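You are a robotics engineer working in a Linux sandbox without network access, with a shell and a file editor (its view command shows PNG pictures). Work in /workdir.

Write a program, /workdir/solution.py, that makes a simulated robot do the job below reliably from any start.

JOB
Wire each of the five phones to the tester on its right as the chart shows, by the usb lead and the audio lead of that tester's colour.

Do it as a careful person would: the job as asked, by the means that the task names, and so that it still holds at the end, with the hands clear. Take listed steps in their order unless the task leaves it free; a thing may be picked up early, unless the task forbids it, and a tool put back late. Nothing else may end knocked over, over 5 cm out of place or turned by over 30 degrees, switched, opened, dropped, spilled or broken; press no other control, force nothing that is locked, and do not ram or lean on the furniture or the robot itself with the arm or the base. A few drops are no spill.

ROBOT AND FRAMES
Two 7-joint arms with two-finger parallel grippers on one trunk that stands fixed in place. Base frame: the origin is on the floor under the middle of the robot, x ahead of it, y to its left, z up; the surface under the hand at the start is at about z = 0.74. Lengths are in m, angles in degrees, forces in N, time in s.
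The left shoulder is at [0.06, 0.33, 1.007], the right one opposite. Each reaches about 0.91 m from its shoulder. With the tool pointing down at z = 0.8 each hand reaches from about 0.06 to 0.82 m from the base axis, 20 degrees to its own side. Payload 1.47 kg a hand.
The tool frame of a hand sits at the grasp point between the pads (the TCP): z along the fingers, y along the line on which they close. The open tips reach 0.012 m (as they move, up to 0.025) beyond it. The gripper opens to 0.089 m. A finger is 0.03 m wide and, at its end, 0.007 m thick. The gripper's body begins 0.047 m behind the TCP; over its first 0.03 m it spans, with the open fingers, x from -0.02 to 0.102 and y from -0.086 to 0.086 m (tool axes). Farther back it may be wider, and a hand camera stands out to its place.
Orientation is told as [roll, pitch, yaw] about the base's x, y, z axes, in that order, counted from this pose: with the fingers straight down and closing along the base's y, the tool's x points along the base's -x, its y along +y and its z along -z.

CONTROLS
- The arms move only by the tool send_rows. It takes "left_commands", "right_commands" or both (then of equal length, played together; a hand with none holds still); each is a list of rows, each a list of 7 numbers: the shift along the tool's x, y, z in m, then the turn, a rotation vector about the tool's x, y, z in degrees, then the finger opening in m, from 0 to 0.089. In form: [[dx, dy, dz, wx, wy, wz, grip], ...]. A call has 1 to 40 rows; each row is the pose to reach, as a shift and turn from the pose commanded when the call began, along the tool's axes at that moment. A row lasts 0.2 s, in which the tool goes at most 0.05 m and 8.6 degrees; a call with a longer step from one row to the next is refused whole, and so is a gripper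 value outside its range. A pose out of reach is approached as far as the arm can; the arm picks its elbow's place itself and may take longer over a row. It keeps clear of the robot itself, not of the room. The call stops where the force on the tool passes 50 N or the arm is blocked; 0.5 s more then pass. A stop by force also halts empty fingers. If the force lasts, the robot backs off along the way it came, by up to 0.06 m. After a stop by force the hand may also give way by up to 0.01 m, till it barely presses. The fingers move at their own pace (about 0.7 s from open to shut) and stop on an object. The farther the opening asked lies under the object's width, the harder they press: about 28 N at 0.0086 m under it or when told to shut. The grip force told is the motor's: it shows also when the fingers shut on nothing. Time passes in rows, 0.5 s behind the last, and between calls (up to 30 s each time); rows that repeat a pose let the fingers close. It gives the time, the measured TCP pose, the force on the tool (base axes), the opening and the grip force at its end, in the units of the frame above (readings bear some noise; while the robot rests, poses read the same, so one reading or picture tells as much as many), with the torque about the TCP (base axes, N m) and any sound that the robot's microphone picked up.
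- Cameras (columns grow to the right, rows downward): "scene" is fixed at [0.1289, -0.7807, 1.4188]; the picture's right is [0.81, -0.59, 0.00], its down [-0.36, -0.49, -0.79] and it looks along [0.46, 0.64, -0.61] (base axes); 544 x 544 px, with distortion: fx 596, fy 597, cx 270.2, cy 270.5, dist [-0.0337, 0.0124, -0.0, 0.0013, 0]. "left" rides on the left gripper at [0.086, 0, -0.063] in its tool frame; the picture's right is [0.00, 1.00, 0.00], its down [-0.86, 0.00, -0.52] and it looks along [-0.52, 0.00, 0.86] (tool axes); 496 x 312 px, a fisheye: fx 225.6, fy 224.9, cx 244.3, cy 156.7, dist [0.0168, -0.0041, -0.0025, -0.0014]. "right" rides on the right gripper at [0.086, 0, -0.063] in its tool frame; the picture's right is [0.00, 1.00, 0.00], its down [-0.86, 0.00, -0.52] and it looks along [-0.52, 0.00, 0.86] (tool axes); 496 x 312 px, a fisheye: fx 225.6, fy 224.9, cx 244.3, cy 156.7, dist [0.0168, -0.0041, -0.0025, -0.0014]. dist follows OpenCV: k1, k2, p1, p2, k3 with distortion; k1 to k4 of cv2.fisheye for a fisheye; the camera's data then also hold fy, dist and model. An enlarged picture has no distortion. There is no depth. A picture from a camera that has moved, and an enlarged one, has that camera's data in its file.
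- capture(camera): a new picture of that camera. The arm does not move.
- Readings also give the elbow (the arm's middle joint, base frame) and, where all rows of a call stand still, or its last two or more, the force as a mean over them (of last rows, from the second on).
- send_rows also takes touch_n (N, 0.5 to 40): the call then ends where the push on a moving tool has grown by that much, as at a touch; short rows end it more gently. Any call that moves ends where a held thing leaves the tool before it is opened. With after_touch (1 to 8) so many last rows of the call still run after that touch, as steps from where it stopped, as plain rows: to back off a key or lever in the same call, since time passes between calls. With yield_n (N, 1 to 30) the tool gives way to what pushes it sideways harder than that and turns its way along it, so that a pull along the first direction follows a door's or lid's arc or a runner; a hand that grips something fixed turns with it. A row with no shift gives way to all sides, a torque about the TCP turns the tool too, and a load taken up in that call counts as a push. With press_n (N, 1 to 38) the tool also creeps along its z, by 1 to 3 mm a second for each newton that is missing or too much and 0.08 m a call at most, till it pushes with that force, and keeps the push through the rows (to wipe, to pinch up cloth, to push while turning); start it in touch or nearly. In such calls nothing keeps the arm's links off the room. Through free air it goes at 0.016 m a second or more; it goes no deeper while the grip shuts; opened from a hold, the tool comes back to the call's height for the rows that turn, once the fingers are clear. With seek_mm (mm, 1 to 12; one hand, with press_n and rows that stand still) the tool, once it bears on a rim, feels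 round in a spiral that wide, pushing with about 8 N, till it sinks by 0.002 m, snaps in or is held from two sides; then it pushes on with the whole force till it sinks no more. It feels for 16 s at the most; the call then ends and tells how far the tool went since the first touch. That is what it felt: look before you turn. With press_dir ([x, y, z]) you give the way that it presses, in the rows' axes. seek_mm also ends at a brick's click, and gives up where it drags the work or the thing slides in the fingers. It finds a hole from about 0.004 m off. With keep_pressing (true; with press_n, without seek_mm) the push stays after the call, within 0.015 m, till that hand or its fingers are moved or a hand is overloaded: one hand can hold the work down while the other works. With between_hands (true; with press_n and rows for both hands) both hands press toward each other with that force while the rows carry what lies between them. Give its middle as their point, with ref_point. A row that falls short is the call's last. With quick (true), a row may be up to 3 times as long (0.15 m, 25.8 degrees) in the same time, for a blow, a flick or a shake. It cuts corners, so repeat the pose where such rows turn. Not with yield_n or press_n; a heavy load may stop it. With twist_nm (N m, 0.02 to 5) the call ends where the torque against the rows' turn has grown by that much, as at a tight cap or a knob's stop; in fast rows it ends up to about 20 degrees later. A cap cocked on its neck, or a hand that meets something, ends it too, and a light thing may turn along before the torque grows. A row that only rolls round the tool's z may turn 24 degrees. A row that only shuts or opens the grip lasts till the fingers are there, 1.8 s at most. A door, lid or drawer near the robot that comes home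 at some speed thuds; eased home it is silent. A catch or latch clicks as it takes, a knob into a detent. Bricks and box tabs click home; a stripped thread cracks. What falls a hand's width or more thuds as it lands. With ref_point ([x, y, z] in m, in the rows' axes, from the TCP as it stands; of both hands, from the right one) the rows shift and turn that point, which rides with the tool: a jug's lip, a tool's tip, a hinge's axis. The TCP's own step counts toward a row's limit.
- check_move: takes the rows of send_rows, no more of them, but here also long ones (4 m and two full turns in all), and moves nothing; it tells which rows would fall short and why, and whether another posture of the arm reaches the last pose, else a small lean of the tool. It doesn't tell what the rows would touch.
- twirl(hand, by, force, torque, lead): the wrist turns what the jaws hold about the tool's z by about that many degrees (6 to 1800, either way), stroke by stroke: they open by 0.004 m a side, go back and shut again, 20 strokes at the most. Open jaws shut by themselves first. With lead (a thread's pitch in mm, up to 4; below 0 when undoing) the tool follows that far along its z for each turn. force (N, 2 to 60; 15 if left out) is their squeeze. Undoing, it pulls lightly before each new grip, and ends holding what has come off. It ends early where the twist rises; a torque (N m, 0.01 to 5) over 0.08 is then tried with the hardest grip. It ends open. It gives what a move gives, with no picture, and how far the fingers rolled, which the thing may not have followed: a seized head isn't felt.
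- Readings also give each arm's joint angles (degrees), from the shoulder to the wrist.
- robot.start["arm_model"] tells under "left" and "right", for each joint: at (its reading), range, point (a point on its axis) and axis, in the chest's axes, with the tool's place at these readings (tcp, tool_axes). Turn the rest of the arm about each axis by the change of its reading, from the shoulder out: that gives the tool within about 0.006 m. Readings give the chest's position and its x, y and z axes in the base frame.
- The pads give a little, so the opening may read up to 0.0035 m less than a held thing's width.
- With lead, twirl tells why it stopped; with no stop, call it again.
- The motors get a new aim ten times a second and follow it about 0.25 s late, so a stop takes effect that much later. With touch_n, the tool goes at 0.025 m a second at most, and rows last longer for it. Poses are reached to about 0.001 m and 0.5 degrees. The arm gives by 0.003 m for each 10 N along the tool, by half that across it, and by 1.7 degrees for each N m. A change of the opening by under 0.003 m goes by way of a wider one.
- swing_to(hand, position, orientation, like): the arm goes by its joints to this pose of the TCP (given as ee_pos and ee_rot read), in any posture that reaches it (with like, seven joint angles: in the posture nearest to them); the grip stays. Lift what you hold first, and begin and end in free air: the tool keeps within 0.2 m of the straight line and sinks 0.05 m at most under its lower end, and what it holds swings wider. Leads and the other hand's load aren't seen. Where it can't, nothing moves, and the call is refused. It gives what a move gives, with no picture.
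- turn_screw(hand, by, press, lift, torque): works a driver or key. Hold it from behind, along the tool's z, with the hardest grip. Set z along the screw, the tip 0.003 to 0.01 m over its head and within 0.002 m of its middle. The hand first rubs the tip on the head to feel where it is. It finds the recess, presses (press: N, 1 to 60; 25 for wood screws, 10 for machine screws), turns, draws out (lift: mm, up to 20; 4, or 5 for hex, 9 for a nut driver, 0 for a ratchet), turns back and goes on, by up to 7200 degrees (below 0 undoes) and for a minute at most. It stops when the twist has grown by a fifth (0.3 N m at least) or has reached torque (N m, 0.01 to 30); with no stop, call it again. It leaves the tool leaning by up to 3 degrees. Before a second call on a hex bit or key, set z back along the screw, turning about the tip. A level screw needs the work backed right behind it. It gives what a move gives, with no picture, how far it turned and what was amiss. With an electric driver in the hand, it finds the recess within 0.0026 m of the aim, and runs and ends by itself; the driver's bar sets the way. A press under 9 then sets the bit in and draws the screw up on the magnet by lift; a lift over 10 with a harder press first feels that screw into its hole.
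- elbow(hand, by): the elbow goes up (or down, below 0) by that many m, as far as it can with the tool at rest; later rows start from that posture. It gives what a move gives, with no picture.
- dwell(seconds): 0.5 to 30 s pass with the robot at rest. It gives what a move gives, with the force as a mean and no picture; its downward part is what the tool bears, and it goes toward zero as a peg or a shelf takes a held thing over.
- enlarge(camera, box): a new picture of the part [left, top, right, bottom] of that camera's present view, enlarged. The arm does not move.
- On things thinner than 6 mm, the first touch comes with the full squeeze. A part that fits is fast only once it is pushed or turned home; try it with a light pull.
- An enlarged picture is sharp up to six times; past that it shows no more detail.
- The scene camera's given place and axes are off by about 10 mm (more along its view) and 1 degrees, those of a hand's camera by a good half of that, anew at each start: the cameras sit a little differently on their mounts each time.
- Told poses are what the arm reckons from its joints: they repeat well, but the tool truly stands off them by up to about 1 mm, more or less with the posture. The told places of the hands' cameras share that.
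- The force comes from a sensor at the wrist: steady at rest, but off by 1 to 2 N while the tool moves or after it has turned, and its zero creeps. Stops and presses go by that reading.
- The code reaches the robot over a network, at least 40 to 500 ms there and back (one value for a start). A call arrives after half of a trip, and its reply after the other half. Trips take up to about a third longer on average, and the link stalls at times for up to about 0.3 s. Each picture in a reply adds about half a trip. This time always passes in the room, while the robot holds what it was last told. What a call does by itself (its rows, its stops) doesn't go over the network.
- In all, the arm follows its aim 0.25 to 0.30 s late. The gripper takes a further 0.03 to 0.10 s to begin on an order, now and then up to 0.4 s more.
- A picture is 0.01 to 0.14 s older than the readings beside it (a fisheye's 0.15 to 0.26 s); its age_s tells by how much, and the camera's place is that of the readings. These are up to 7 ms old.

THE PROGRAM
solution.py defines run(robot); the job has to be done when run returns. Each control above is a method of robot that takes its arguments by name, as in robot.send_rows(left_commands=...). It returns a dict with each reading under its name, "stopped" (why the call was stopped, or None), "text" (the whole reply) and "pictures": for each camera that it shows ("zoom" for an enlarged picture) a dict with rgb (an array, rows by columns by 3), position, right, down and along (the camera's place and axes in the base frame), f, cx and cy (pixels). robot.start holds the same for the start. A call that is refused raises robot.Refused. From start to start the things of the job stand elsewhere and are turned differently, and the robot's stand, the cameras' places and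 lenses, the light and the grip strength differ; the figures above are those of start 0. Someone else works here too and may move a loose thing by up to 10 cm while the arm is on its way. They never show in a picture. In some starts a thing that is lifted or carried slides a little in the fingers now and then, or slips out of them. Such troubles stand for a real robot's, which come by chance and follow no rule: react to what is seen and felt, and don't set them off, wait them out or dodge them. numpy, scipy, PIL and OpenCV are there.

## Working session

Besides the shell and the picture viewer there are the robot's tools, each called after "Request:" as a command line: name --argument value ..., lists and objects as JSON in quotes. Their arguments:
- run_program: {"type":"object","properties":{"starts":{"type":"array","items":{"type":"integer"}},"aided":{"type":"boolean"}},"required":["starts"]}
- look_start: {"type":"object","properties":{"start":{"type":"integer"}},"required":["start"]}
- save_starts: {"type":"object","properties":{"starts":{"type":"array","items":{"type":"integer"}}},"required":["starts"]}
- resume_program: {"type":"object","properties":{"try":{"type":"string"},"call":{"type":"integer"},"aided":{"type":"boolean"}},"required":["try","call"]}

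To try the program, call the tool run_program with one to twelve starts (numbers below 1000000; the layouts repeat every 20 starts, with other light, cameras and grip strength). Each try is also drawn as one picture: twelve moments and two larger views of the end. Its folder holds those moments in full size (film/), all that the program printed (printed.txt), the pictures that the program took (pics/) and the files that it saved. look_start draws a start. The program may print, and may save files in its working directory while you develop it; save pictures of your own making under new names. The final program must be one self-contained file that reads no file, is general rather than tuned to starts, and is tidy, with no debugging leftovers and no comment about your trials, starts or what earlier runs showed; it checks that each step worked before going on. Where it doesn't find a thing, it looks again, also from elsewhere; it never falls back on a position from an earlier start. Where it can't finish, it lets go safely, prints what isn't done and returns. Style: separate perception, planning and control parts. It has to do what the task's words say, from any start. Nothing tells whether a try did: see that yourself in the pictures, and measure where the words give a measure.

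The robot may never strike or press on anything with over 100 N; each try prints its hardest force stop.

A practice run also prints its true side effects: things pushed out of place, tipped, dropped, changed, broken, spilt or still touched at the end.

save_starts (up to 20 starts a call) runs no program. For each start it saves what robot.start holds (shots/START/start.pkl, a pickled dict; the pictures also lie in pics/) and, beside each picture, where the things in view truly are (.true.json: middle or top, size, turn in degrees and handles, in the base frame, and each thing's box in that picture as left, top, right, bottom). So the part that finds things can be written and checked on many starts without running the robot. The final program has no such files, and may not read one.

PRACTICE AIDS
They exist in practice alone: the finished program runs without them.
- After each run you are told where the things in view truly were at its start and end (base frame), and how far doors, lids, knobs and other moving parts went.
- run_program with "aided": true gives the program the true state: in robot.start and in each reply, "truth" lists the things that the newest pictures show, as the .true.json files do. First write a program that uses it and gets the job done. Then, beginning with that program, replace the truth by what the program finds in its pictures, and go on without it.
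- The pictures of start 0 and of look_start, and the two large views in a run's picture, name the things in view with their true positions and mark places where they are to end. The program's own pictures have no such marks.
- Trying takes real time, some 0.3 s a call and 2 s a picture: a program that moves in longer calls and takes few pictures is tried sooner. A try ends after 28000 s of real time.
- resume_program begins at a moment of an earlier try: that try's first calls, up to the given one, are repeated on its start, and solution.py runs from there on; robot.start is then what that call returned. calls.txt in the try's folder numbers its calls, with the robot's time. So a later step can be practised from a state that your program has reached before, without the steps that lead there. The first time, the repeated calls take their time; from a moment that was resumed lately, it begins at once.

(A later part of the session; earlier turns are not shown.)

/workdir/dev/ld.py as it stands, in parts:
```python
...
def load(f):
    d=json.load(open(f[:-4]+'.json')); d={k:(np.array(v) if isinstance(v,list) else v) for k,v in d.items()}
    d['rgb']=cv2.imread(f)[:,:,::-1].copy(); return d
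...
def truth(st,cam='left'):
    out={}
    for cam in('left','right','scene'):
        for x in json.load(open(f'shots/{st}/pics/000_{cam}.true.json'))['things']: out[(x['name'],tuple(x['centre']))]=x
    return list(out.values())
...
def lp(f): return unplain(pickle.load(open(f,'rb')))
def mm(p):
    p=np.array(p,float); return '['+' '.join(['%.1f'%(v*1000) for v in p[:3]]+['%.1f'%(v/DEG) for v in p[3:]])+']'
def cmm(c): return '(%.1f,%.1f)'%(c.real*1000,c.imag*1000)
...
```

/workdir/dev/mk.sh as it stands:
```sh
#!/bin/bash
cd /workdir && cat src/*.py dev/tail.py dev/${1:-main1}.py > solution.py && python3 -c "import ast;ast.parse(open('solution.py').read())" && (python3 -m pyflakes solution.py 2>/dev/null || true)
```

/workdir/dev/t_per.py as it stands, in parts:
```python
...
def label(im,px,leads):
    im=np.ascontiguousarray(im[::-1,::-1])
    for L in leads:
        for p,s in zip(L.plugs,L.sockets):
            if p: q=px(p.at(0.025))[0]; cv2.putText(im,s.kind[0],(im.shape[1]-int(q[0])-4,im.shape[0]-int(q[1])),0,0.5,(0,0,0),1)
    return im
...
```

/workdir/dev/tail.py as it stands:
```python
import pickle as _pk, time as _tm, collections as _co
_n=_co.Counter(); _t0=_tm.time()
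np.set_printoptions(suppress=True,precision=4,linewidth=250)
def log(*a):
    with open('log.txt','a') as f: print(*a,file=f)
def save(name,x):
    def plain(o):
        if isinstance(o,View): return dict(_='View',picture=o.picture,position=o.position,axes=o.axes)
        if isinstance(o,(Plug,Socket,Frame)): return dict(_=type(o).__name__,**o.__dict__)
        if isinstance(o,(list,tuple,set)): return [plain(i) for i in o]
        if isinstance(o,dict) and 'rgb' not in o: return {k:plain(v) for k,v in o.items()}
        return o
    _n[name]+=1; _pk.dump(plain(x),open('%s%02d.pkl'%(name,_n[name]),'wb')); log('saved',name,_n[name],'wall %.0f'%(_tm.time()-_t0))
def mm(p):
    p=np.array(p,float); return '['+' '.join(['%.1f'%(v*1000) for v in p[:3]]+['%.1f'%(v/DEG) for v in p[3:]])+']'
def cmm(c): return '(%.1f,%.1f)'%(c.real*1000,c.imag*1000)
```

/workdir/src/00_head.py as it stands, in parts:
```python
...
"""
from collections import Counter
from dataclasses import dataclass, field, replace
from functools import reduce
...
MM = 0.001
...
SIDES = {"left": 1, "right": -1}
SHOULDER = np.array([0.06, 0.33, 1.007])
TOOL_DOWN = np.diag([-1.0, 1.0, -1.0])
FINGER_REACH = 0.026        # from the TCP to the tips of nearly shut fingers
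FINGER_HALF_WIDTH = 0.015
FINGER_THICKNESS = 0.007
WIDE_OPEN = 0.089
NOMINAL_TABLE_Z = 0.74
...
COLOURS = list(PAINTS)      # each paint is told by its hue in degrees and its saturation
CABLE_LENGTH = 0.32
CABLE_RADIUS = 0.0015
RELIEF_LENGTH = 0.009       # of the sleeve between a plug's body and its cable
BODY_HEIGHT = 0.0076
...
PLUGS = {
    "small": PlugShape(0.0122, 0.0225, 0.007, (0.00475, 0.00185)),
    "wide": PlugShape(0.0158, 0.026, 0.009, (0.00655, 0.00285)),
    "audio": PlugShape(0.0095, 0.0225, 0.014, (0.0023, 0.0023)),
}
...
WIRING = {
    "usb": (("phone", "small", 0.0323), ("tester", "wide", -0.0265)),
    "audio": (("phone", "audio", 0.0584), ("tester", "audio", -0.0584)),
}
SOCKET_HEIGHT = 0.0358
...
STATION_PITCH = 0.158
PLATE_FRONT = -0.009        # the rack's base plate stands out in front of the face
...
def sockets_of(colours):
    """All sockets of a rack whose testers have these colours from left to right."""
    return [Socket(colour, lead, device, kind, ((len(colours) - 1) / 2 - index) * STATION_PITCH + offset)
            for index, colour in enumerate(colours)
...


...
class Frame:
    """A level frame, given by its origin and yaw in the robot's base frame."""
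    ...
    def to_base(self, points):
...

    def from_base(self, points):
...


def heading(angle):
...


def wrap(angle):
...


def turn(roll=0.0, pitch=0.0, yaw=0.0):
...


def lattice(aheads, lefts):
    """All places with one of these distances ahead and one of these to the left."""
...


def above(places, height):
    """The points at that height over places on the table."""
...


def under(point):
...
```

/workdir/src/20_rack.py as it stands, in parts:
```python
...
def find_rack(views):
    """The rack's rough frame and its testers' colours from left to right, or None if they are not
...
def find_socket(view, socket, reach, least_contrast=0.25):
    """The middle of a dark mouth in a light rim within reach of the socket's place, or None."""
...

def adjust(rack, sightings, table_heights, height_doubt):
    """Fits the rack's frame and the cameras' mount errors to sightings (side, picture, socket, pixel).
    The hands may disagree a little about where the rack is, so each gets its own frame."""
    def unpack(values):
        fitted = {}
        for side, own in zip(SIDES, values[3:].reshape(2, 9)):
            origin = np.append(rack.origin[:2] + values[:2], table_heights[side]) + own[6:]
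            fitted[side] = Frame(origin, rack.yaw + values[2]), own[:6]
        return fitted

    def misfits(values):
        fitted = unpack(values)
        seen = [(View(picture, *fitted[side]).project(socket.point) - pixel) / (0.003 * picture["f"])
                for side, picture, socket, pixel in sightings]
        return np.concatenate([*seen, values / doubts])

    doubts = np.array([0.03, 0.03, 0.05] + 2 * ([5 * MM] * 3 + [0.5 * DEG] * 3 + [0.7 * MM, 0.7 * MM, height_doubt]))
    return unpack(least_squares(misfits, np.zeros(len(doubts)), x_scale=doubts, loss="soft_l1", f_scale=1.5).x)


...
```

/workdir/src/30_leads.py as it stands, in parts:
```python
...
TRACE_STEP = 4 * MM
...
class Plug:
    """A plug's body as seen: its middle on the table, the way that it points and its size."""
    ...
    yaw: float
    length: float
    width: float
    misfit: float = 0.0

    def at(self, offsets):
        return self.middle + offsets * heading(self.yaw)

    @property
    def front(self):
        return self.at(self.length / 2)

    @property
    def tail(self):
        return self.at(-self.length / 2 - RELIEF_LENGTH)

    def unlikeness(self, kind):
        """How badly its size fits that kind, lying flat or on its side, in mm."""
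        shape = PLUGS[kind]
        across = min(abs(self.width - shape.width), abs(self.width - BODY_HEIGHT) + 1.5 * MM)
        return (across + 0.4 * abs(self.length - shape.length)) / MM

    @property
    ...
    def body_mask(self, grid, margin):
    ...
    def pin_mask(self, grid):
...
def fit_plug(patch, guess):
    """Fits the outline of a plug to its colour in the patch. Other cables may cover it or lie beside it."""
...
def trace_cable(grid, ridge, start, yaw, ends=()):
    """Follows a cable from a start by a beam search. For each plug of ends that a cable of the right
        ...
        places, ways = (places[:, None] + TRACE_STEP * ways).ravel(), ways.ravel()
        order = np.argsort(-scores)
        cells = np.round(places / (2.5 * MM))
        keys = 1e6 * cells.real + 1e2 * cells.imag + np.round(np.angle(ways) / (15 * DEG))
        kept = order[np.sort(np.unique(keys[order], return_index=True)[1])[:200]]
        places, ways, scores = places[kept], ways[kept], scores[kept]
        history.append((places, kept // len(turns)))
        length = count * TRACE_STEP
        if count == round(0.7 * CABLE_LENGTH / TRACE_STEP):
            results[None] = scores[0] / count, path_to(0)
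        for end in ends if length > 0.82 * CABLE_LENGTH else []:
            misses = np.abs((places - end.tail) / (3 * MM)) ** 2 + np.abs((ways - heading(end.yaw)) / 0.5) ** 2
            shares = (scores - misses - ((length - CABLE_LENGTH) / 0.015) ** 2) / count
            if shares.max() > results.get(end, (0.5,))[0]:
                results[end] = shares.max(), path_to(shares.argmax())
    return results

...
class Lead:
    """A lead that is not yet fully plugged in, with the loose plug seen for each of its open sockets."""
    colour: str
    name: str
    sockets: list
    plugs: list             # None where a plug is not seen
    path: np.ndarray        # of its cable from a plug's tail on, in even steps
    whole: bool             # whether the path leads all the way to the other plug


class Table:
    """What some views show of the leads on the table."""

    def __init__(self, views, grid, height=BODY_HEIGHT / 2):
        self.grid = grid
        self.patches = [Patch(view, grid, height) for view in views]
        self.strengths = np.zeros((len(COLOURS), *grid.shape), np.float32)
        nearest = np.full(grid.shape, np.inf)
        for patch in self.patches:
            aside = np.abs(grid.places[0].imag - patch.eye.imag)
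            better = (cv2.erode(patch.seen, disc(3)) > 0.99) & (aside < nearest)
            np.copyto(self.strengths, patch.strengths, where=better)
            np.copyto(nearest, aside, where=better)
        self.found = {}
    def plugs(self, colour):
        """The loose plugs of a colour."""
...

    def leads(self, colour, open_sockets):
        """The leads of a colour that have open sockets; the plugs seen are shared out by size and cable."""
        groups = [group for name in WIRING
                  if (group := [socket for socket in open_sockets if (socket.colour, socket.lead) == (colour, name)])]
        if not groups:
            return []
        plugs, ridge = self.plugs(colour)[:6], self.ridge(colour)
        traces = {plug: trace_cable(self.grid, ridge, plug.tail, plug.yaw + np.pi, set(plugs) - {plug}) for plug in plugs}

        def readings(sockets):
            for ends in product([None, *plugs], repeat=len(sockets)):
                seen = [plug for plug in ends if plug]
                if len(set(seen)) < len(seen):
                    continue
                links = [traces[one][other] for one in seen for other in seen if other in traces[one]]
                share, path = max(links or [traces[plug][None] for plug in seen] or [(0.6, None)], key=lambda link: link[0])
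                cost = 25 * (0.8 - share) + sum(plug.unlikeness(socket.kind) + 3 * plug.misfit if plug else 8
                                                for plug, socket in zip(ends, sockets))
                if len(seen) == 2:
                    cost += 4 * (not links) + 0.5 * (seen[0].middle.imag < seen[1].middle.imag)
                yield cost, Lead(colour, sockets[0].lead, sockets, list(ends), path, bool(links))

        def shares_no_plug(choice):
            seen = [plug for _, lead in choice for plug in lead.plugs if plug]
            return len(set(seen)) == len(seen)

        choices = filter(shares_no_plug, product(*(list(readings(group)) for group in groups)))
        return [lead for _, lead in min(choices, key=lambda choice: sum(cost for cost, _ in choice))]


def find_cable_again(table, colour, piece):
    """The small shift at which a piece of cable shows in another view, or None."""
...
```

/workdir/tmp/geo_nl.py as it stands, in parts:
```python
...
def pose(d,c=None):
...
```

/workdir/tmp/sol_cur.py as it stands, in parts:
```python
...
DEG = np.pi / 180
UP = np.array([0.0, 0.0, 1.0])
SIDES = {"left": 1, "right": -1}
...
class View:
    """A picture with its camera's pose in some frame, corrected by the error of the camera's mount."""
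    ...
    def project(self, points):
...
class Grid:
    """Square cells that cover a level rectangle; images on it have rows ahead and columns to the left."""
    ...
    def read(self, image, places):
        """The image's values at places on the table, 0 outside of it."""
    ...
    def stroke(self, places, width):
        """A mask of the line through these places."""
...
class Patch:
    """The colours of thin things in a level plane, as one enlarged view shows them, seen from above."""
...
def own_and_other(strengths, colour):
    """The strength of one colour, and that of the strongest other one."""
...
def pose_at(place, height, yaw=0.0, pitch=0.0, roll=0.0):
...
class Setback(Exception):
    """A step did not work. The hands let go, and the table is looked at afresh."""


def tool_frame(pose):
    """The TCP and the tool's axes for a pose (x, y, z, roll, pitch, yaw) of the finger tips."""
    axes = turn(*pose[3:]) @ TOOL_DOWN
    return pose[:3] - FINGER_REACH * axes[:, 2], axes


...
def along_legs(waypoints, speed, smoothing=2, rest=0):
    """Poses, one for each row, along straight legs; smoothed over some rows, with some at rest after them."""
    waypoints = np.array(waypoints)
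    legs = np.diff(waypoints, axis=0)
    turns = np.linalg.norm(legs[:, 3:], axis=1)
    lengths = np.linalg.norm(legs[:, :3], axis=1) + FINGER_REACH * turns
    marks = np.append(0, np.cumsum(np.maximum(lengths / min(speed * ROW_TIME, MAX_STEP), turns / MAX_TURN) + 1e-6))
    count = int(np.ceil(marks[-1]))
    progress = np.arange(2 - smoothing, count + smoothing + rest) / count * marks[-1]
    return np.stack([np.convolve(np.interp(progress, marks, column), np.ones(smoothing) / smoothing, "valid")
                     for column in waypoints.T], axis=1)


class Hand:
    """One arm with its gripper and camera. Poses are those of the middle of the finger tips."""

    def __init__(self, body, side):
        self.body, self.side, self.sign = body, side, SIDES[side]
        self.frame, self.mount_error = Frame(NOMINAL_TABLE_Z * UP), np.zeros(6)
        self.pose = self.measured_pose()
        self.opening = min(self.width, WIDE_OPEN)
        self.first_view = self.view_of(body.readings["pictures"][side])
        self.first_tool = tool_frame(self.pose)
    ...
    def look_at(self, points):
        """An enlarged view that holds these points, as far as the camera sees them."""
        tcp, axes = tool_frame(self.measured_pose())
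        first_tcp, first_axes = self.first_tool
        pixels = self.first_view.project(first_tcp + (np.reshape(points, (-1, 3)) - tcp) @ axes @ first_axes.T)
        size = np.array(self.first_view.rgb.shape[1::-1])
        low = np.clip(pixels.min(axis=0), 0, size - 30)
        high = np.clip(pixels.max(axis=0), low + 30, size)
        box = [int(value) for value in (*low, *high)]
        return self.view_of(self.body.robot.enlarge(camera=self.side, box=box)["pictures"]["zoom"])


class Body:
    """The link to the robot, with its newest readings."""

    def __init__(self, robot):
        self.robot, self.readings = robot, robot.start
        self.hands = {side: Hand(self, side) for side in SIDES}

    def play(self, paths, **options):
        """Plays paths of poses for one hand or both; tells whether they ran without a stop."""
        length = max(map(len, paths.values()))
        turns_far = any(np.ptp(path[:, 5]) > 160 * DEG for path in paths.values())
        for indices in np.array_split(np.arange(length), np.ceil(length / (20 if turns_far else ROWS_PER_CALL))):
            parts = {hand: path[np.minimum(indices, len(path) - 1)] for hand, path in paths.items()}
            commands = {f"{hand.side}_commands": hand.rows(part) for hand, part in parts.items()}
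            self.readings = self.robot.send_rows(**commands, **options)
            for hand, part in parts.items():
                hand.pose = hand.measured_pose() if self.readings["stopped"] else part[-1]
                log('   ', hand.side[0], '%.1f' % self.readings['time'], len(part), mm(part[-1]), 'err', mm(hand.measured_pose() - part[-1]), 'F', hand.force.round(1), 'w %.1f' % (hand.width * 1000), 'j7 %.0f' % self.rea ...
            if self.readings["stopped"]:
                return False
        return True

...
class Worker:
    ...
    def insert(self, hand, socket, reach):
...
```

```bash
cd /workdir; python3 - <<'E'
import pickle,numpy as np
np.set_printoptions(suppress=True,precision=3,linewidth=200)
d=pickle.load(open('shots/0/start.pkl','rb'))
print(d.keys())
for s in('left','right'):
    m=d['arm_model'][s]; print(s, type(m))
    print(m)
for i in range(20):
    d=pickle.load(open(f'shots/{i}/start.pkl','rb')); print(i,d['left_joint angles'],d['left_elbow'],d['right_joint angles'],d['right_elbow'],d['chest position'])
E
```

```text
dict_keys(['stopped', 'text', 'time', 'left_ee_pos', 'left_ee_rot', 'left_contact_force', 'left_moment', 'left_grip_width', 'left_finger_force', 'left_joint angles', 'left_elbow', 'right_ee_pos', 'right_ee_rot', 'right_contact_force', 'right_moment', 'right_grip_width', 'right_finger_force', 'right_joint angles', 'right_elbow', 'chest position', 'chest axes', 'pictures', 'arm_model'])
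left <class 'dict'>
{'at': [31.7, -6.66, -2.64, 115.5, -0.3, 71.15, -150.81], 'range': [[-175.0, 175.0], [-116.0, 118.0], [-175.0, 175.0], [-3.0, 181.0], [-175.0, 175.0], [-95.0, 178.0], [-175.0, 175.0]], 'point': [[0.06, 0.33, 0.0], [0.06, 0.33, 0.0], [0.0311, 0.3479, 0.291], [0.0767, 0.3225, 0.2971], [0.3817, 0.1527, 0.2598], [0.3817, 0.1527, 0.2598], [0.4481, 0.1156, 0.1628]], 'axis': [[0.0, 0.0, -1.0], [0.5254, 0.8508, 0.0], [0.0987, -0.061, -0.9932], [0.486, 0.8739, -0.0053], [-0.8262, 0.4615, 0.3231], [0.4875, 0.8731, -0.0004], [0.0002, 0.0004, 1.0]], 'slides': [False, False, False, False, False, False, False], 'tcp': [0.448, 0.1155, 0.013], 'tool_axes': [[-1.0, -0.0002, 0.0002], [-0.0002, 1.0, -0.0004], [-0.0002, -0.0004, -1.0]]}
right <class 'dict'>
{'at': [83.32, -27.93, -49.26, 118.91, -21.12, 80.7, -139.01], 'range': [[-175.0, 175.0], [-116.0, 118.0], [-175.0, 175.0], [-3.0, 181.0], [-175.0, 175.0], [-95.0, 178.0], [-175.0, 175.0]], 'point': [[0.06, -0.33, 0.0], [0.06, -0.33, 0.0], [0.044, -0.4663, 0.2589], [0.0871, -0.4409, 0.2749], [0.3688, -0.232, 0.2917], [0.3688, -0.232, 0.2917], [0.4263, -0.1819, 0.1948]], 'axis': [[0.0, 0.0, 1.0], [-0.9932, 0.1164, 0.0], [-0.0545, -0.4651, 0.8836], [-0.5703, 0.7409, 0.3548], [0.7438, 0.649, -0.1596], [-0.6576, 0.7534, -0.0009], [0.0021, 0.0006, -1.0]], 'slides': [False, False, False, False, False, False, False], 'tcp': [0.4266, -0.1818, 0.045], 'tool_axes': [[-1.0, -0.0022, -0.0021], [-0.0022, 1.0, 0.0006], [0.0021, 0.0006, -1.0]]}
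0 [31.7, -6.7, -2.6, 115.5, -0.3, 71.2, -150.8] [0.0768, 0.323, 1.3042] [83.3, -27.9, -49.3, 118.9, -21.1, 80.7, -139.0] [0.087, -0.4411, 1.282] [0.0, 0.0, 1.0069]
1 [-23.2, 17.4, 42.9, 97.1, -12.5, 70.4, -157.4] [0.1882, 0.3461, 1.275] [83.1, -21.8, -49.9, 118.6, -16.9, 76.3, -140.7] [0.0911, -0.4121, 1.292] [0.0, -0.0001, 1.007]
2 [39.3, -15.8, -14.5, 122.1, -4.1, 73.3, -153.5] [0.0439, 0.36, 1.303] [78.9, -34.9, -46.3, 124.0, -24.6, 82.5, -138.5] [0.0709, -0.4731, 1.2679] [-0.0001, -0.0001, 1.007]
3 [39.8, -13.5, -1.7, 113.9, -0.4, 79.6, -141.8] [0.0479, 0.342, 1.3039] [74.6, -42.8, -41.0, 122.2, -26.5, 92.4, -139.0] [0.048, -0.503, 1.2491] [0.0001, -0.0001, 1.0072]
4 [39.3, -13.2, -13.9, 124.1, -3.4, 68.9, -153.0] [0.054, 0.3512, 1.304] [98.9, -28.3, -85.1, 110.7, -29.5, 74.1, -156.7] [0.1328, -0.455, 1.267] [0.0001, -0.0, 1.007]
5 [38.9, -16.7, -14.2, 116.3, -4.1, 80.0, -154.0] [0.04, 0.362, 1.3019] [82.0, -26.1, -51.0, 125.6, -21.0, 72.8, -139.4] [0.087, -0.4339, 1.285] [-0.0, -0.0001, 1.0069]
6 [40.2, -11.9, -13.2, 118.1, -2.8, 73.4, -152.0] [0.0602, 0.346, 1.3039] [76.1, -38.3, -43.4, 123.2, -25.3, 87.0, -139.1] [0.059, -0.486, 1.2608] [0.0, 0.0, 1.007]
7 [39.7, -12.6, -13.5, 121.2, -3.1, 71.1, -152.4] [0.0571, 0.3491, 1.304] [88.9, -34.5, -63.3, 119.4, -31.1, 79.5, -143.4] [0.104, -0.4778, 1.262] [0.0, 0.0001, 1.0069]
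8 [90.7, -28.4, -66.1, 118.6, -26.7, 75.4, -145.3] [0.1088, 0.45, 1.275] [42.5, -7.5, -13.1, 114.9, -1.8, 72.3, -150.0] [0.0769, -0.33, 1.304] [0.0001, 0.0001, 1.007]
9 [98.7, -22.6, -74.0, 117.9, -23.0, 70.3, -145.9] [0.1249, 0.421, 1.2831] [78.0, -36.3, -46.1, 125.7, -25.7, 82.3, -138.2] [0.0671, -0.4791, 1.2649] [0.0, 0.0001, 1.007]
10 [38.8, -17.2, -14.4, 117.4, -4.3, 79.4, -154.1] [0.038, 0.3637, 1.302] [80.8, -31.8, -47.6, 121.9, -23.2, 81.6, -138.5] [0.0793, -0.4588, 1.2749] [0.0001, 0.0, 1.007]
11 [40.4, -7.1, -11.8, 120.5, -1.5, 66.3, -150.5] [0.0778, 0.3279, 1.3039] [102.6, -37.1, -71.4, 116.4, -35.6, 79.5, -137.0] [0.1439, -0.4791, 1.2511] [-0.0, -0.0001, 1.0069]
12 [39.8, -13.5, -13.5, 114.9, -3.2, 78.4, -152.7] [0.053, 0.3521, 1.304] [-67.1, 24.9, 91.6, 112.0, -26.6, 70.8, -146.4] [0.1558, -0.4221, 1.2731] [0.0, -0.0, 1.0069]
13 [35.4, -27.3, -16.0, 124.2, -7.3, 82.3, -157.9] [-0.0049, 0.3941, 1.2899] [28.2, -4.6, -7.4, 118.8, -0.7, 65.7, -158.9] [0.088, -0.3228, 1.303] [0.0001, 0.0, 1.007]
14 [23.4, 4.0, 12.6, 109.8, -0.9, 66.4, -143.6] [0.121, 0.2909, 1.2961] [73.9, -42.7, -42.9, 127.5, -27.5, 87.0, -138.9] [0.0471, -0.504, 1.2479] [-0.0001, -0.0001, 1.0069]
15 [39.1, -13.4, -13.9, 125.0, -3.4, 68.1, -153.1] [0.0538, 0.351, 1.3038] [80.0, -32.6, -46.7, 121.3, -23.3, 83.1, -138.7] [0.0762, -0.4621, 1.2729] [-0.0, -0.0, 1.0069]
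16 [41.2, -8.6, -13.1, 120.4, -2.1, 68.1, -151.0] [0.073, 0.3349, 1.304] [-101.0, -24.4, 87.1, 109.8, 25.5, 73.2, 157.8] [0.1338, -0.2241, 1.275] [0.0001, -0.0, 1.0069]
17 [39.6, -15.1, -14.3, 119.4, -3.9, 75.4, -153.2] [0.0469, 0.357, 1.303] [81.3, -28.3, -48.7, 122.3, -21.5, 78.3, -139.1] [0.0829, -0.4428, 1.2811] [-0.0002, -0.0002, 1.007]
18 [39.5, -11.1, -13.1, 123.8, -2.8, 67.0, -152.2] [0.0629, 0.3429, 1.304] [77.0, -38.1, -45.6, 126.9, -26.5, 82.6, -138.2] [0.062, -0.486, 1.2599] [0.0, 0.0, 1.0071]
19 [25.7, -4.5, -0.2, 109.6, 0.0, 75.0, -154.5] [0.0861, 0.317, 1.3032] [80.8, -31.0, -46.6, 118.8, -22.2, 84.1, -139.0] [0.079, -0.4549, 1.2772] [-0.0002, -0.0001, 1.0069]
```

```bash
cd /workdir; cat > dev/ik.py <<'E'
import sys; sys.path.insert(0,'dev')
from ld import *
d=pickle.load(open('shots/0/start.pkl','rb'))
def fk(side,q):
    m=d['arm_model'][side]; R=np.eye(3); t=np.zeros(3); pts=[]
    for a,p,ax,qq in zip(m['at'],m['point'],m['axis'],q):
        p=np.array(p); pts.append(R@p+t)
        r=Rotation.from_rotvec(np.array(ax)/np.linalg.norm(ax)*np.radians(qq-a)).as_matrix()
        t=R@(p-r@p)+t; R=R@r
    c=np.array([0,0,1.007])
    return R@np.array(m['tcp'])+t+c, R@np.array(m['tool_axes']).T, [p+c for p in pts]
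def swivel(side,pts):
    s,e,w=pts[0],pts[3],pts[4]; n=(w-s)/np.linalg.norm(w-s); up=UP-n*(n@UP); up/=np.linalg.norm(up); out=np.cross(up,n)*SIDES[side]
    return np.degrees(np.arctan2((e-s)@out,(e-s)@up))
def ik(side,pose,sw,q0):
    tcp,ax=tool_frame(pose)
    def f(q):
        p,R,pts=fk(side,q); return np.r_[(p-tcp)*100,Rotation.from_matrix(R@ax.T).as_rotvec()*20,(swivel(side,pts)-sw)/10]
    r=least_squares(f,q0); return r.x,r.cost,fk(side,r.x)[2][3]
if __name__=='__main__':
  for side,sg in SIDES.items():
    for sw in (25,40):
        print(side,sw)
        q0=[-67,25,91,112,-26,70,-146]
        for name,(x,y,z,yaw,pitch) in dict(look=(0.40,0.25,1.03,0,-15),survey=(0.48,0.24,1.02,0,15),surv_out=(0.41,0.39,1.02,0,15),surv_in=(0.57,0.09,1.02,0,15),out_far=(0.69,0.52,0.772,0,-8),out_near=(0.5,0.52,0.74,0,0),mid=(0.6,0.0,0.77,0,0),bend_near=(0.22,0.1,0.74,90,0),bend_out=(0.25,0.55,0.74,90,0),park=(0.45,0.6,1.02,0,15)).items():
            q,c,e=ik(side,pose_at(complex(x,sg*y),z,sg*yaw*DEG,pitch*DEG),sw,q0); print('  %-10s'%name,q.round(0),'%.1g'%c,e.round(2))
E
python3 dev/ik.py
```

```text
left 25
  look       [-133.   43.  157.  140.  -24.   69. -145.] 3e-24 [-0.04  0.46  1.25]
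  survey     [ -61.   21.   84.   97.  -14.   95. -155.] 5e-17 [0.16 0.4  1.28]
  surv_out   [-118.   22.  122.  112.  -17.   95. -172.] 3e-24 [0.06 0.43 1.29]
  surv_in    [   4.   40.   36.   52.  -14.  107. -147.] 1e-25 [0.28 0.28 1.21]
  out_far    [ -44.   48.   35.   87.  -31.   47. -180.] 1e-25 [0.26 0.48 1.17]
  out_near   [ -73.   33.   50.  124.  -40.   41. -175.] 1e-25 [0.15 0.5  1.23]
  mid        [   6.   48.   34.   83.  -30.   58. -132.] 5e-27 [0.3  0.27 1.17]
  bend_near  [-58.  26. 101. 164. -52.  33.   1.] 3e-28 [0.17 0.4  1.28]
  bend_out   [-158.   25.   97.  162.  -52.   33. -103.] 1e-20 [-0.03  0.42  1.27]
  park       [ -84.   23.   67.   88.  -25.   98. -196.] 1e-23 [0.12 0.46 1.27]
left 40
  look       [-117.   49.  148.  138.  -34.   75. -136.] 5e-28 [-0.    0.51  1.23]
  survey     [ -62.   32.   93.   96.  -24.   99. -146.] 1e-18 [0.18 0.44 1.26]
  surv_out   [-105.   33.  116.  111.  -25.  100. -162.] 2e-21 [0.07 0.48 1.26]
  surv_in    [  -3.   45.   54.   51.  -26.  109. -141.] 2e-25 [0.29 0.3  1.19]
  out_far    [ -54.   56.   51.   85.  -48.   54. -172.] 2e-19 [0.25 0.52 1.15]
  out_near   [ -85.   45.   64.  122.  -56.   51. -166.] 4e-29 [0.13 0.55 1.2 ]
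  mid        [  -3.   56.   51.   82.  -46.   64. -125.] 3e-22 [0.32 0.3  1.14]
  bend_near  [-53.  40.  95. 162. -66.  45.  11.] 3e-22 [0.21 0.45 1.23]
  bend_out   [-123.   42.  253.  242.  131.   59. -115.] 4e-21 [-0.08  0.46  1.23]
  park       [ -89.   33.   82.   86.  -35.  103. -189.] 4e-26 [0.11 0.5  1.25]
right 25
  look       [-133.   43.  157.  140.  -24.   69. -145.] 3e-24 [-0.04 -0.46  1.25]
  survey     [ -61.   20.   84.   97.  -14.   95. -155.] 5e-17 [ 0.16 -0.4   1.28]
  surv_out   [-119.   22.  122.  112.  -17.   95. -172.] 2e-24 [ 0.06 -0.43  1.29]
  surv_in    [   4.   40.   36.   52.  -14.  107. -147.] 3e-26 [ 0.28 -0.28  1.21]
  out_far    [ -44.   48.   35.   87.  -31.   47. -180.] 1e-25 [ 0.26 -0.48  1.17]
  out_near   [ -73.   33.   50.  124.  -40.   41. -175.] 2e-25 [ 0.15 -0.5   1.23]
  mid        [   7.   48.   34.   83.  -30.   58. -132.] 6e-27 [ 0.3  -0.27  1.17]
  bend_near  [-58.  25. 101. 164. -52.  33.   1.] 1e-27 [ 0.17 -0.4   1.28]
  bend_out   [-158.   25.   97.  162.  -51.   33. -103.] 2e-23 [-0.03 -0.42  1.27]
  park       [ -84.   23.   67.   88.  -25.   98. -196.] 8e-24 [ 0.12 -0.46  1.27]
right 40
  look       [-117.   49.  148.  138.  -34.   75. -136.] 2e-27 [-0.   -0.51  1.23]
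  survey     [ -62.   32.   93.   96.  -24.   99. -146.] 1e-18 [ 0.18 -0.44  1.26]
  surv_out   [-105.   33.  116.  112.  -25.  100. -162.] 2e-21 [ 0.07 -0.48  1.26]
  surv_in    [  -3.   45.   54.   51.  -26.  109. -141.] 8e-26 [ 0.29 -0.3   1.19]
  out_far    [ -54.   56.   51.   85.  -48.   54. -172.] 2e-19 [ 0.25 -0.52  1.15]
  out_near   [ -85.   45.   64.  122.  -56.   51. -166.] 6e-28 [ 0.13 -0.55  1.2 ]
  mid        [  -3.   56.   51.   82.  -46.   64. -125.] 5e-22 [ 0.32 -0.3   1.14]
  bend_near  [-53.  40.  95. 162. -66.  45.  11.] 2e-22 [ 0.21 -0.45  1.23]
  bend_out   [-124.   42.  253.  242.  131.   59. -115.] 4e-21 [-0.08 -0.46  1.23]
  park       [ -89.   33.   82.   86.  -35.  103. -189.] 1e-25 [ 0.11 -0.5   1.25]
```

```bash
cd /workdir; python3 - <<'E'
import sys; sys.path.insert(0,'dev')
from ik import *
side='left';sg=1
for sw in (55,70):
    print(side,sw)
    q0=[-67,45,91,112,-36,90,-146]
    for name,(x,y,z,yaw,pitch) in dict(look=(0.40,0.25,1.03,0,-15),survey=(0.48,0.24,1.02,0,15),surv_out=(0.41,0.39,1.02,0,15),surv_out2=(0.57,0.39,1.02,0,15),surv_in=(0.57,0.09,1.02,0,15),out_far=(0.69,0.52,0.772,0,0),out_far8=(0.69,0.52,0.772,0,-8),out_far15=(0.69,0.52,0.772,0,-15),out_far_t=(0.65,0.54,0.74,0,0),out_near=(0.5,0.52,0.74,0,0),mid=(0.6,0.0,0.77,0,0),bend_near=(0.22,0.1,0.74,90,0),bend_out=(0.25,0.55,0.74,90,0),park=(0.45,0.5,1.02,0,15),park2=(0.45,0.5,1.02,30,0)).items():
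        q,c,e=ik(side,pose_at(complex(x,sg*y),z,sg*yaw*DEG,pitch*DEG),sw,q0); print('  %-10s'%name,q.round(0),'%.1g'%c,e.round(2))
for st in range(20):
    T=truth(st); print(st,[ (t['name'],np.round(t['centre'],2).tolist(),t.get('size')) for t in T if 'plug' not in t['name'] and 'lead' not in t['name']][:4])
E
```

```text
left 55
  look       [-103.   56.  141.  137.  -43.   83. -128.] 5e-28 [0.04 0.55 1.2 ]
  survey     [ -59.   44.   99.   95.  -33.  104. -138.] 1e-18 [0.2  0.47 1.22]
  surv_out   [ -96.   45.  115.  110.  -33.  105. -154.] 1e-28 [0.09 0.52 1.23]
  surv_out2  [ -51.   46.   80.   69.  -41.  112. -161.] 2e-25 [0.24 0.47 1.2 ]
  surv_in    [  -7.   51.   70.   50.  -37.  113. -136.] 4e-28 [0.3  0.31 1.18]
  out_far    [ -52.   67.   63.   71.  -58.   74. -171.] 3e-22 [0.27 0.52 1.1 ]
  out_far8   [ -60.   65.   65.   84.  -62.   62. -167.] 4e-25 [0.24 0.55 1.11]
  out_far15  [ -66.   64.   66.   93.  -67.   53. -163.] 1e-21 [0.21 0.56 1.12]
  out_far_t  [ -61.   67.   63.   83.  -61.   69. -169.] 1e-23 [0.24 0.55 1.1 ]
  out_near   [ -91.   58.   74.  121.  -68.   62. -160.] 8e-18 [0.11 0.59 1.15]
  mid        [  -9.   65.   65.   81.  -59.   72. -119.] 7e-18 [0.34 0.33 1.11]
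  bend_near  [-51.  55.  92. 161. -75.  58.  16.] 3e-27 [0.25 0.48 1.18]
  bend_out   [-153.   55.   91.  159.  -75.   58.  -89.] 6e-28 [-0.13  0.49  1.18]
  park       [ -92.   43.  101.   96.  -40.  108. -169.] 6e-26 [0.11 0.53 1.23]
  park2      [-112.   45.  115.  112.  -40.   91. -140.] 7e-23 [0.03 0.53 1.23]
left 70
  look       [ -91.   65.  138.  136.  -51.   92. -120.] 4e-28 [0.09 0.58 1.17]
  survey     [ -56.   55.  106.   94.  -42.  111. -130.] 7e-28 [0.23 0.49 1.19]
  surv_out   [ -89.   56.  117.  109.  -40.  113. -145.] 1e-27 [0.11 0.56 1.19]
  surv_out2  [ -51.   55.   92.   68.  -51.  118. -156.] 3e-24 [0.25 0.48 1.18]
  surv_in    [  -8.   57.   84.   49.  -49.  117. -132.] 2e-27 [0.31 0.31 1.16]
  out_far    [ -55.   75.   76.   71.  -71.   82. -168.] 1e-17 [0.27 0.54 1.07]
  out_far8   [ -64.   75.   77.   83.  -75.   72. -164.] 2e-25 [0.23 0.56 1.07]
  out_far15  [ -70.   75.   77.   92.  -80.   63. -160.] 2e-25 [0.21 0.58 1.07]
  out_far_t  [ -65.   76.   75.   82.  -74.   78. -166.] 2e-21 [0.23 0.57 1.06]
  out_near   [ -94.   72.   82.  120.  -78.   74. -157.] 1e-18 [0.09 0.61 1.09]
  mid        [ -13.   74.   77.   80.  -72.   81. -116.] 3e-28 [0.35 0.34 1.08]
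  bend_near  [-50.  70.  92. 160. -81.  72.  18.] 6e-21 [0.28 0.51 1.11]
  bend_out   [-153.   70.   91.  158.  -81.   72.  -86.] 5e-18 [-0.16  0.5   1.11]
  park       [ -88.   55.  107.   95.  -48.  116. -162.] 2e-23 [0.12 0.56 1.19]
  park2      [-105.   57.  117.  111.  -49.   99. -133.] 5e-20 [0.05 0.57 1.19]
0 []
1 []
2 []
3 []
4 []
5 []
6 []
7 []
8 []
9 []
10 []
11 []
12 []
13 []
14 []
15 []
16 []
17 []
18 []
19 []
```

```bash
cd /workdir; cp -r src src_v1; python3 - <<'E'
import re
def sub(f,a,b,n=1):
    s=open(f).read(); assert a in s,(f,a); open(f,'w').write(s.replace(a,b) if n==0 else s.replace(a,b,n))
sub('src/00_head.py','from collections import Counter\n','from collections import defaultdict\n')
sub('src/00_head.py','''SHOULDER = np.array([0.06, 0.33, 1.007])
''','')
# rack: heights come from the sockets alone
s=open('src/20_rack.py').read()
i=s.index('def adjust(')
s=s[:i]+'''def adjust(rack, sightings):
    """Fits the rack's frame and the cameras' mount errors to sightings (side, picture, socket, pixel).
    The hands may disagree a little about where the rack is, so each gets its own frame."""
    def unpack(values):
        return {side: (Frame(rack.origin + values[:3] + own[6:], rack.yaw + values[3]), own[:6])
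                for side, own in zip(SIDES, values[4:].reshape(2, 9))}

    def misfits(values):
        fitted = unpack(values)
        seen = [(View(picture, *fitted[side]).project(socket.point) - pixel) / (0.003 * picture["f"])
                for side, picture, socket, pixel in sightings]
        return np.concatenate([*seen, values / doubts])

    doubts = np.array([0.03, 0.03, 2 * MM, 0.05] + 2 * ([5 * MM] * 3 + [0.5 * DEG] * 3 + [0.7 * MM] * 3))
    return unpack(least_squares(misfits, np.zeros(len(doubts)), x_scale=doubts, loss="soft_l1", f_scale=1.5).x)


def calibrate(rack, shots):
    """Each hand's frame and mount error from shots (side, picture, sockets in it), or None if too few
    sockets are seen."""
    fitted = {side: (rack, np.zeros(6)) for side in SIDES}
    for reach in (0.016, 0.005):
        sightings = []
        for side, picture, sockets in shots:
            view = View(picture, *fitted[side])
            found = [(socket, find_socket(view, socket, reach)) for socket in sockets]
            sightings += [(side, picture, socket, view.project(place)) for socket, place in found if place is not None]
        if any(sum(sighting[0] == side for sighting in sightings) < 12 for side in SIDES):
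            return None
        fitted = adjust(rack, sightings)
    return fitted


'''
open('src/20_rack.py','w').write(s)

f='src/30_leads.py'
sub(f,'round(0.7 * CABLE_LENGTH / TRACE_STEP)','round(0.8 * CABLE_LENGTH / TRACE_STEP)')
sub(f,'''    sockets: list
    plugs: list             # None where a plug is not seen
    path: np.ndarray        # of its cable from a plug's tail on, in even steps
    whole: bool             # whether the path leads all the way to the other plug
''','''    sockets: list
    plugs: list             # None where a plug is not seen
    path: np.ndarray        # of its cable from a loose end on, in even steps; None if it is not seen
    whole: bool             # whether the path leads all the way from plug to plug
    skipped: float = 0.0    # the length of cable between that end and the path's first point

    @property
    def key(self):
        return self.colour, self.name

    @property
    def seen_plugs(self):
        return [plug for plug in self.plugs if plug]

    def legs(self, index):
        """The lengths of cable before and behind a point of the path."""
        before = self.skipped + index * TRACE_STEP
        return before, ((len(self.path) - 1) * TRACE_STEP if self.whole else CABLE_LENGTH) - before
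''')
sub(f,'''    def leads(self, colour, open_sockets):
        """The leads of a colour that have open sockets; the plugs seen are shared out by size and cable."""
        groups = [group for name in WIRING
                  if (group := [socket for socket in open_sockets if (socket.colour, socket.lead) == (colour, name)])]
''','''    def leads(self, colour, sockets, seated):
        """The leads of a colour that have open sockets; the plugs seen are shared out by size and cable."""
        groups = [group for name in WIRING
                  if (group := [socket for socket in sockets if socket.key == (colour, name) and socket not in seated])]
''')
sub(f,'''            seen = [plug for _, lead in choice for plug in lead.plugs if plug]
''','''            seen = [plug for _, lead in choice for plug in lead.seen_plugs]
''')
sub(f,'''        return [lead for _, lead in min(choices, key=lambda choice: sum(cost for cost, _ in choice))]
''','''        leads = [lead for _, lead in min(choices, key=lambda choice: sum(cost for cost, _ in choice))]
        return [lead if lead.seen_plugs else self.followed_from_rack(lead, sockets) for lead in leads]

    def followed_from_rack(self, lead, sockets):
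        """A lead of which no loose plug is seen, with the path of the cable that hangs from one of its sockets."""
        ridge, traces = self.ridge(lead.colour), []
        for socket in (socket for socket in sockets if socket.key == lead.key):
            tail = complex(-PLUGS[socket.kind].length - RELIEF_LENGTH, socket.left)
            slant = min((patch.slant(tail) for patch in self.patches), key=abs)
            traces.append(trace_cable(self.grid, ridge, tail + slant * (SOCKET_HEIGHT - BODY_HEIGHT / 2), np.pi)[None])
        share, path = max(traces, key=lambda trace: trace[0])
        if share < 0.55:
            return lead
        return replace(lead, path=path[::-1], skipped=CABLE_LENGTH - (len(path) - 1) * TRACE_STEP)
''')
s=open(f).read().rstrip('\n')+'''


def plug_near(view, socket, front):
    """The socket's plug as seen where it points at the rack with the front of its body at about that point."""
    shape = PLUGS[socket.kind]
    guess = Plug(socket.colour, under(front) - shape.length / 2, 0.0, shape.length, shape.width)
    low, high = guess.at(-0.03 - 0.02j), guess.at(0.03 + 0.02j)
    return fit_plug(Patch(view, Grid(low, complex(min(high.real, -3 * MM), high.imag), 0.3 * MM), front[2]), guess)


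def looks_seated(view, socket):
    plug = plug_near(view, socket, socket.point)
    rear = complex(-PLUGS[socket.kind].length, socket.left)
    log('seat', socket, cmm(plug.at(-plug.length / 2) - rear), 'yaw %.1f %.1fx%.1f m%.2f' % (plug.yaw / DEG, plug.length * 1e3, plug.width * 1e3, plug.misfit))  #DBG
    return abs(plug.at(-plug.length / 2) - rear) < 4 * MM and plug.width > 6 * MM and plug.misfit < 0.6


'''
open(f,'w').write(s)
sub('src/00_head.py','''    @property
    def point(self):
        return above(1j''','''    @property
    def key(self):
        return self.colour, self.lead

    @property
    def point(self):
        return above(1j''')
E
cat > src/40_plan.py <<'E'
# ======================================================================================
# Planning: reach
# ======================================================================================

SHOULDER = np.array([0.06, 0.33, 1.007])
WRIST_HEIGHT, WRIST_OFFSET, ARM_REACH = 0.273, 0.076, 0.618


def pose_at(place, height, yaw=0.0, pitch=0.0, roll=0.0):
    return np.array([place.real, place.imag, height, roll, pitch, yaw], float)


def own_yaw(side, yaw):
    """That yaw, counted within the range through which this hand's wrist can turn."""
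    middle = SIDES[side] * 120 * DEG
    return middle + wrap(yaw - middle)


def wrist_yaw(side, frame, plug):
    """The hand's yaw for taking a plug, or None if the wrist cannot turn near enough to it.
    The farther out to its own side a hand is, the less it can turn outwards."""
    sign = SIDES[side]
    outmost = max(-50 + 92 * sign * frame.to_base(above(plug.middle, 0))[1], -30) * DEG
    inward = sign * own_yaw(side, plug.yaw)
    return sign * max(inward, outmost) if outmost - 15 * DEG < inward < 100 * DEG else None


def nearer_side(frame, places):
    return "left" if frame.to_base(above(np.mean(places), 0))[1] > 0 else "right"


def lean_to_reach(side, frame, places):
    """The least pitch with which a hand that faces the rack reaches these places, or None."""
    shoulder = frame.from_base(SHOULDER * [1, SIDES[side], 1])
    for pitch in np.arange(0, -13, -1) * DEG:
        arms = above(places, SOCKET_HEIGHT) + WRIST_HEIGHT * turn(pitch=pitch) @ UP - shoulder
        if np.all(np.hypot(np.hypot(*arms.T[:2]) - WRIST_OFFSET, arms.T[2]) < ARM_REACH):
            return pitch
    return None


# ======================================================================================
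# Planning: grasps
# ======================================================================================

GRASP_BACK = 0.018          # from a plug body's front to the middle of the fingers


@dataclass
class Grasp:
    """Where the finger tips go down, along which way the thing lies between them, and how open they are."""
    place: complex
    yaw: float
    opening: float

    def footprint(self):
        half = self.opening / 2 + FINGER_THICKNESS
        offsets = lattice(np.linspace(-FINGER_HALF_WIDTH, FINGER_HALF_WIDTH, 13), np.linspace(-half, half, 13))
        return self.place + offsets * heading(self.yaw)


class Room:
    """How far each place on the table is from the nearest thing in the way."""

    def __init__(self, table, seated, plugs=(), path=None, colour=None):
        """The plugs and the path of cable of that colour are about to be taken, and not in the way."""
        grid = self.grid = table.grid
        taken = table.strengths > 0.4
        for plug in plugs:
            behind = grid.stroke([plug.tail, plug.tail - 0.012 * heading(plug.yaw)], 8 * MM)
            taken[COLOURS.index(plug.colour)] &= ~(plug.body_mask(grid, 2.5 * MM) | behind)
        if path is not None:
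            taken[COLOURS.index(colour)] &= ~grid.stroke(path, 8 * MM)
        taken = taken.any(axis=0) | (grid.places.real > PLATE_FRONT)
        for plug in (plug for found in table.found.values() for plug in found if plug not in plugs):
            taken |= plug.pin_mask(grid)
        for socket in seated:
            shape = PLUGS[socket.kind]
            taken |= grid.stroke(lattice([0, shape.width / 2 - shape.length], [socket.left]), shape.width)
            taken |= grid.stroke(lattice([0, -0.05], [socket.left]), 4 * MM)
        self.distances = cv2.distanceTransform((~taken).astype(np.uint8), cv2.DIST_L2, 3) * np.float32(grid.cell)

    def at(self, places):
        return self.grid.read(self.distances, places)

    def crowding(self, places, wanted):
        """From 0 where all the places (last axis) have the room wanted, to 1 where one has none."""
        return np.square(1 - np.minimum(self.at(places).min(axis=-1) / wanted, 1))


def plug_grasp(plug, room):
    """A grasp of a plug's body whose fingers meet nothing else, or None."""
    for back, margin in product([GRASP_BACK, GRASP_BACK + 4 * MM], [4.5 * MM, 3 * MM, 2 * MM]):
        grasp = Grasp(plug.at(plug.length / 2 - back), plug.yaw, max(PLUGS[plug.kind].width, plug.width) + 2 * margin)
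        if room.at(grasp.footprint()).min() > 1 * MM:
            return grasp
    return None


def cable_grasps(path, room):
    """Yields (index, grasp, cost) for grasps at the points of a cable's path; their yaws point along it."""
    for index in range(4, len(path) - 4):
        held = path[index - 4:index + 5]
        rest = path[np.abs(np.arange(len(path)) - index) > 10]
        for skew in np.array([0, -15, 15]) * DEG:
            yaw = np.angle(held[-1] - held[0]) + skew
            lefts = ((held - path[index]) / heading(yaw)).imag
            grasp = Grasp(path[index] + 0.5j * (lefts.min() + lefts.max()) * heading(yaw), yaw, np.ptp(lefts) + 0.010)
            footprint = grasp.footprint()
            blocked = np.mean((room.at(footprint) < 1.5 * MM) | (np.abs(footprint[:, None] - rest).min(axis=1) < 3 * MM))
            yield index, grasp, 2 * abs(skew) + 2 * room.crowding(footprint, 5 * MM) + 8 * (blocked > 0) + 40 * blocked


def crossings_over(table, lead):
    """How many other cables lie across a lead."""
    count = len(lead.path)
    places = np.interp(np.arange(0, count - 1, 0.25), range(count), lead.path)
    own, other = own_and_other([table.grid.read(strength, places) for strength in table.strengths], lead.colour)
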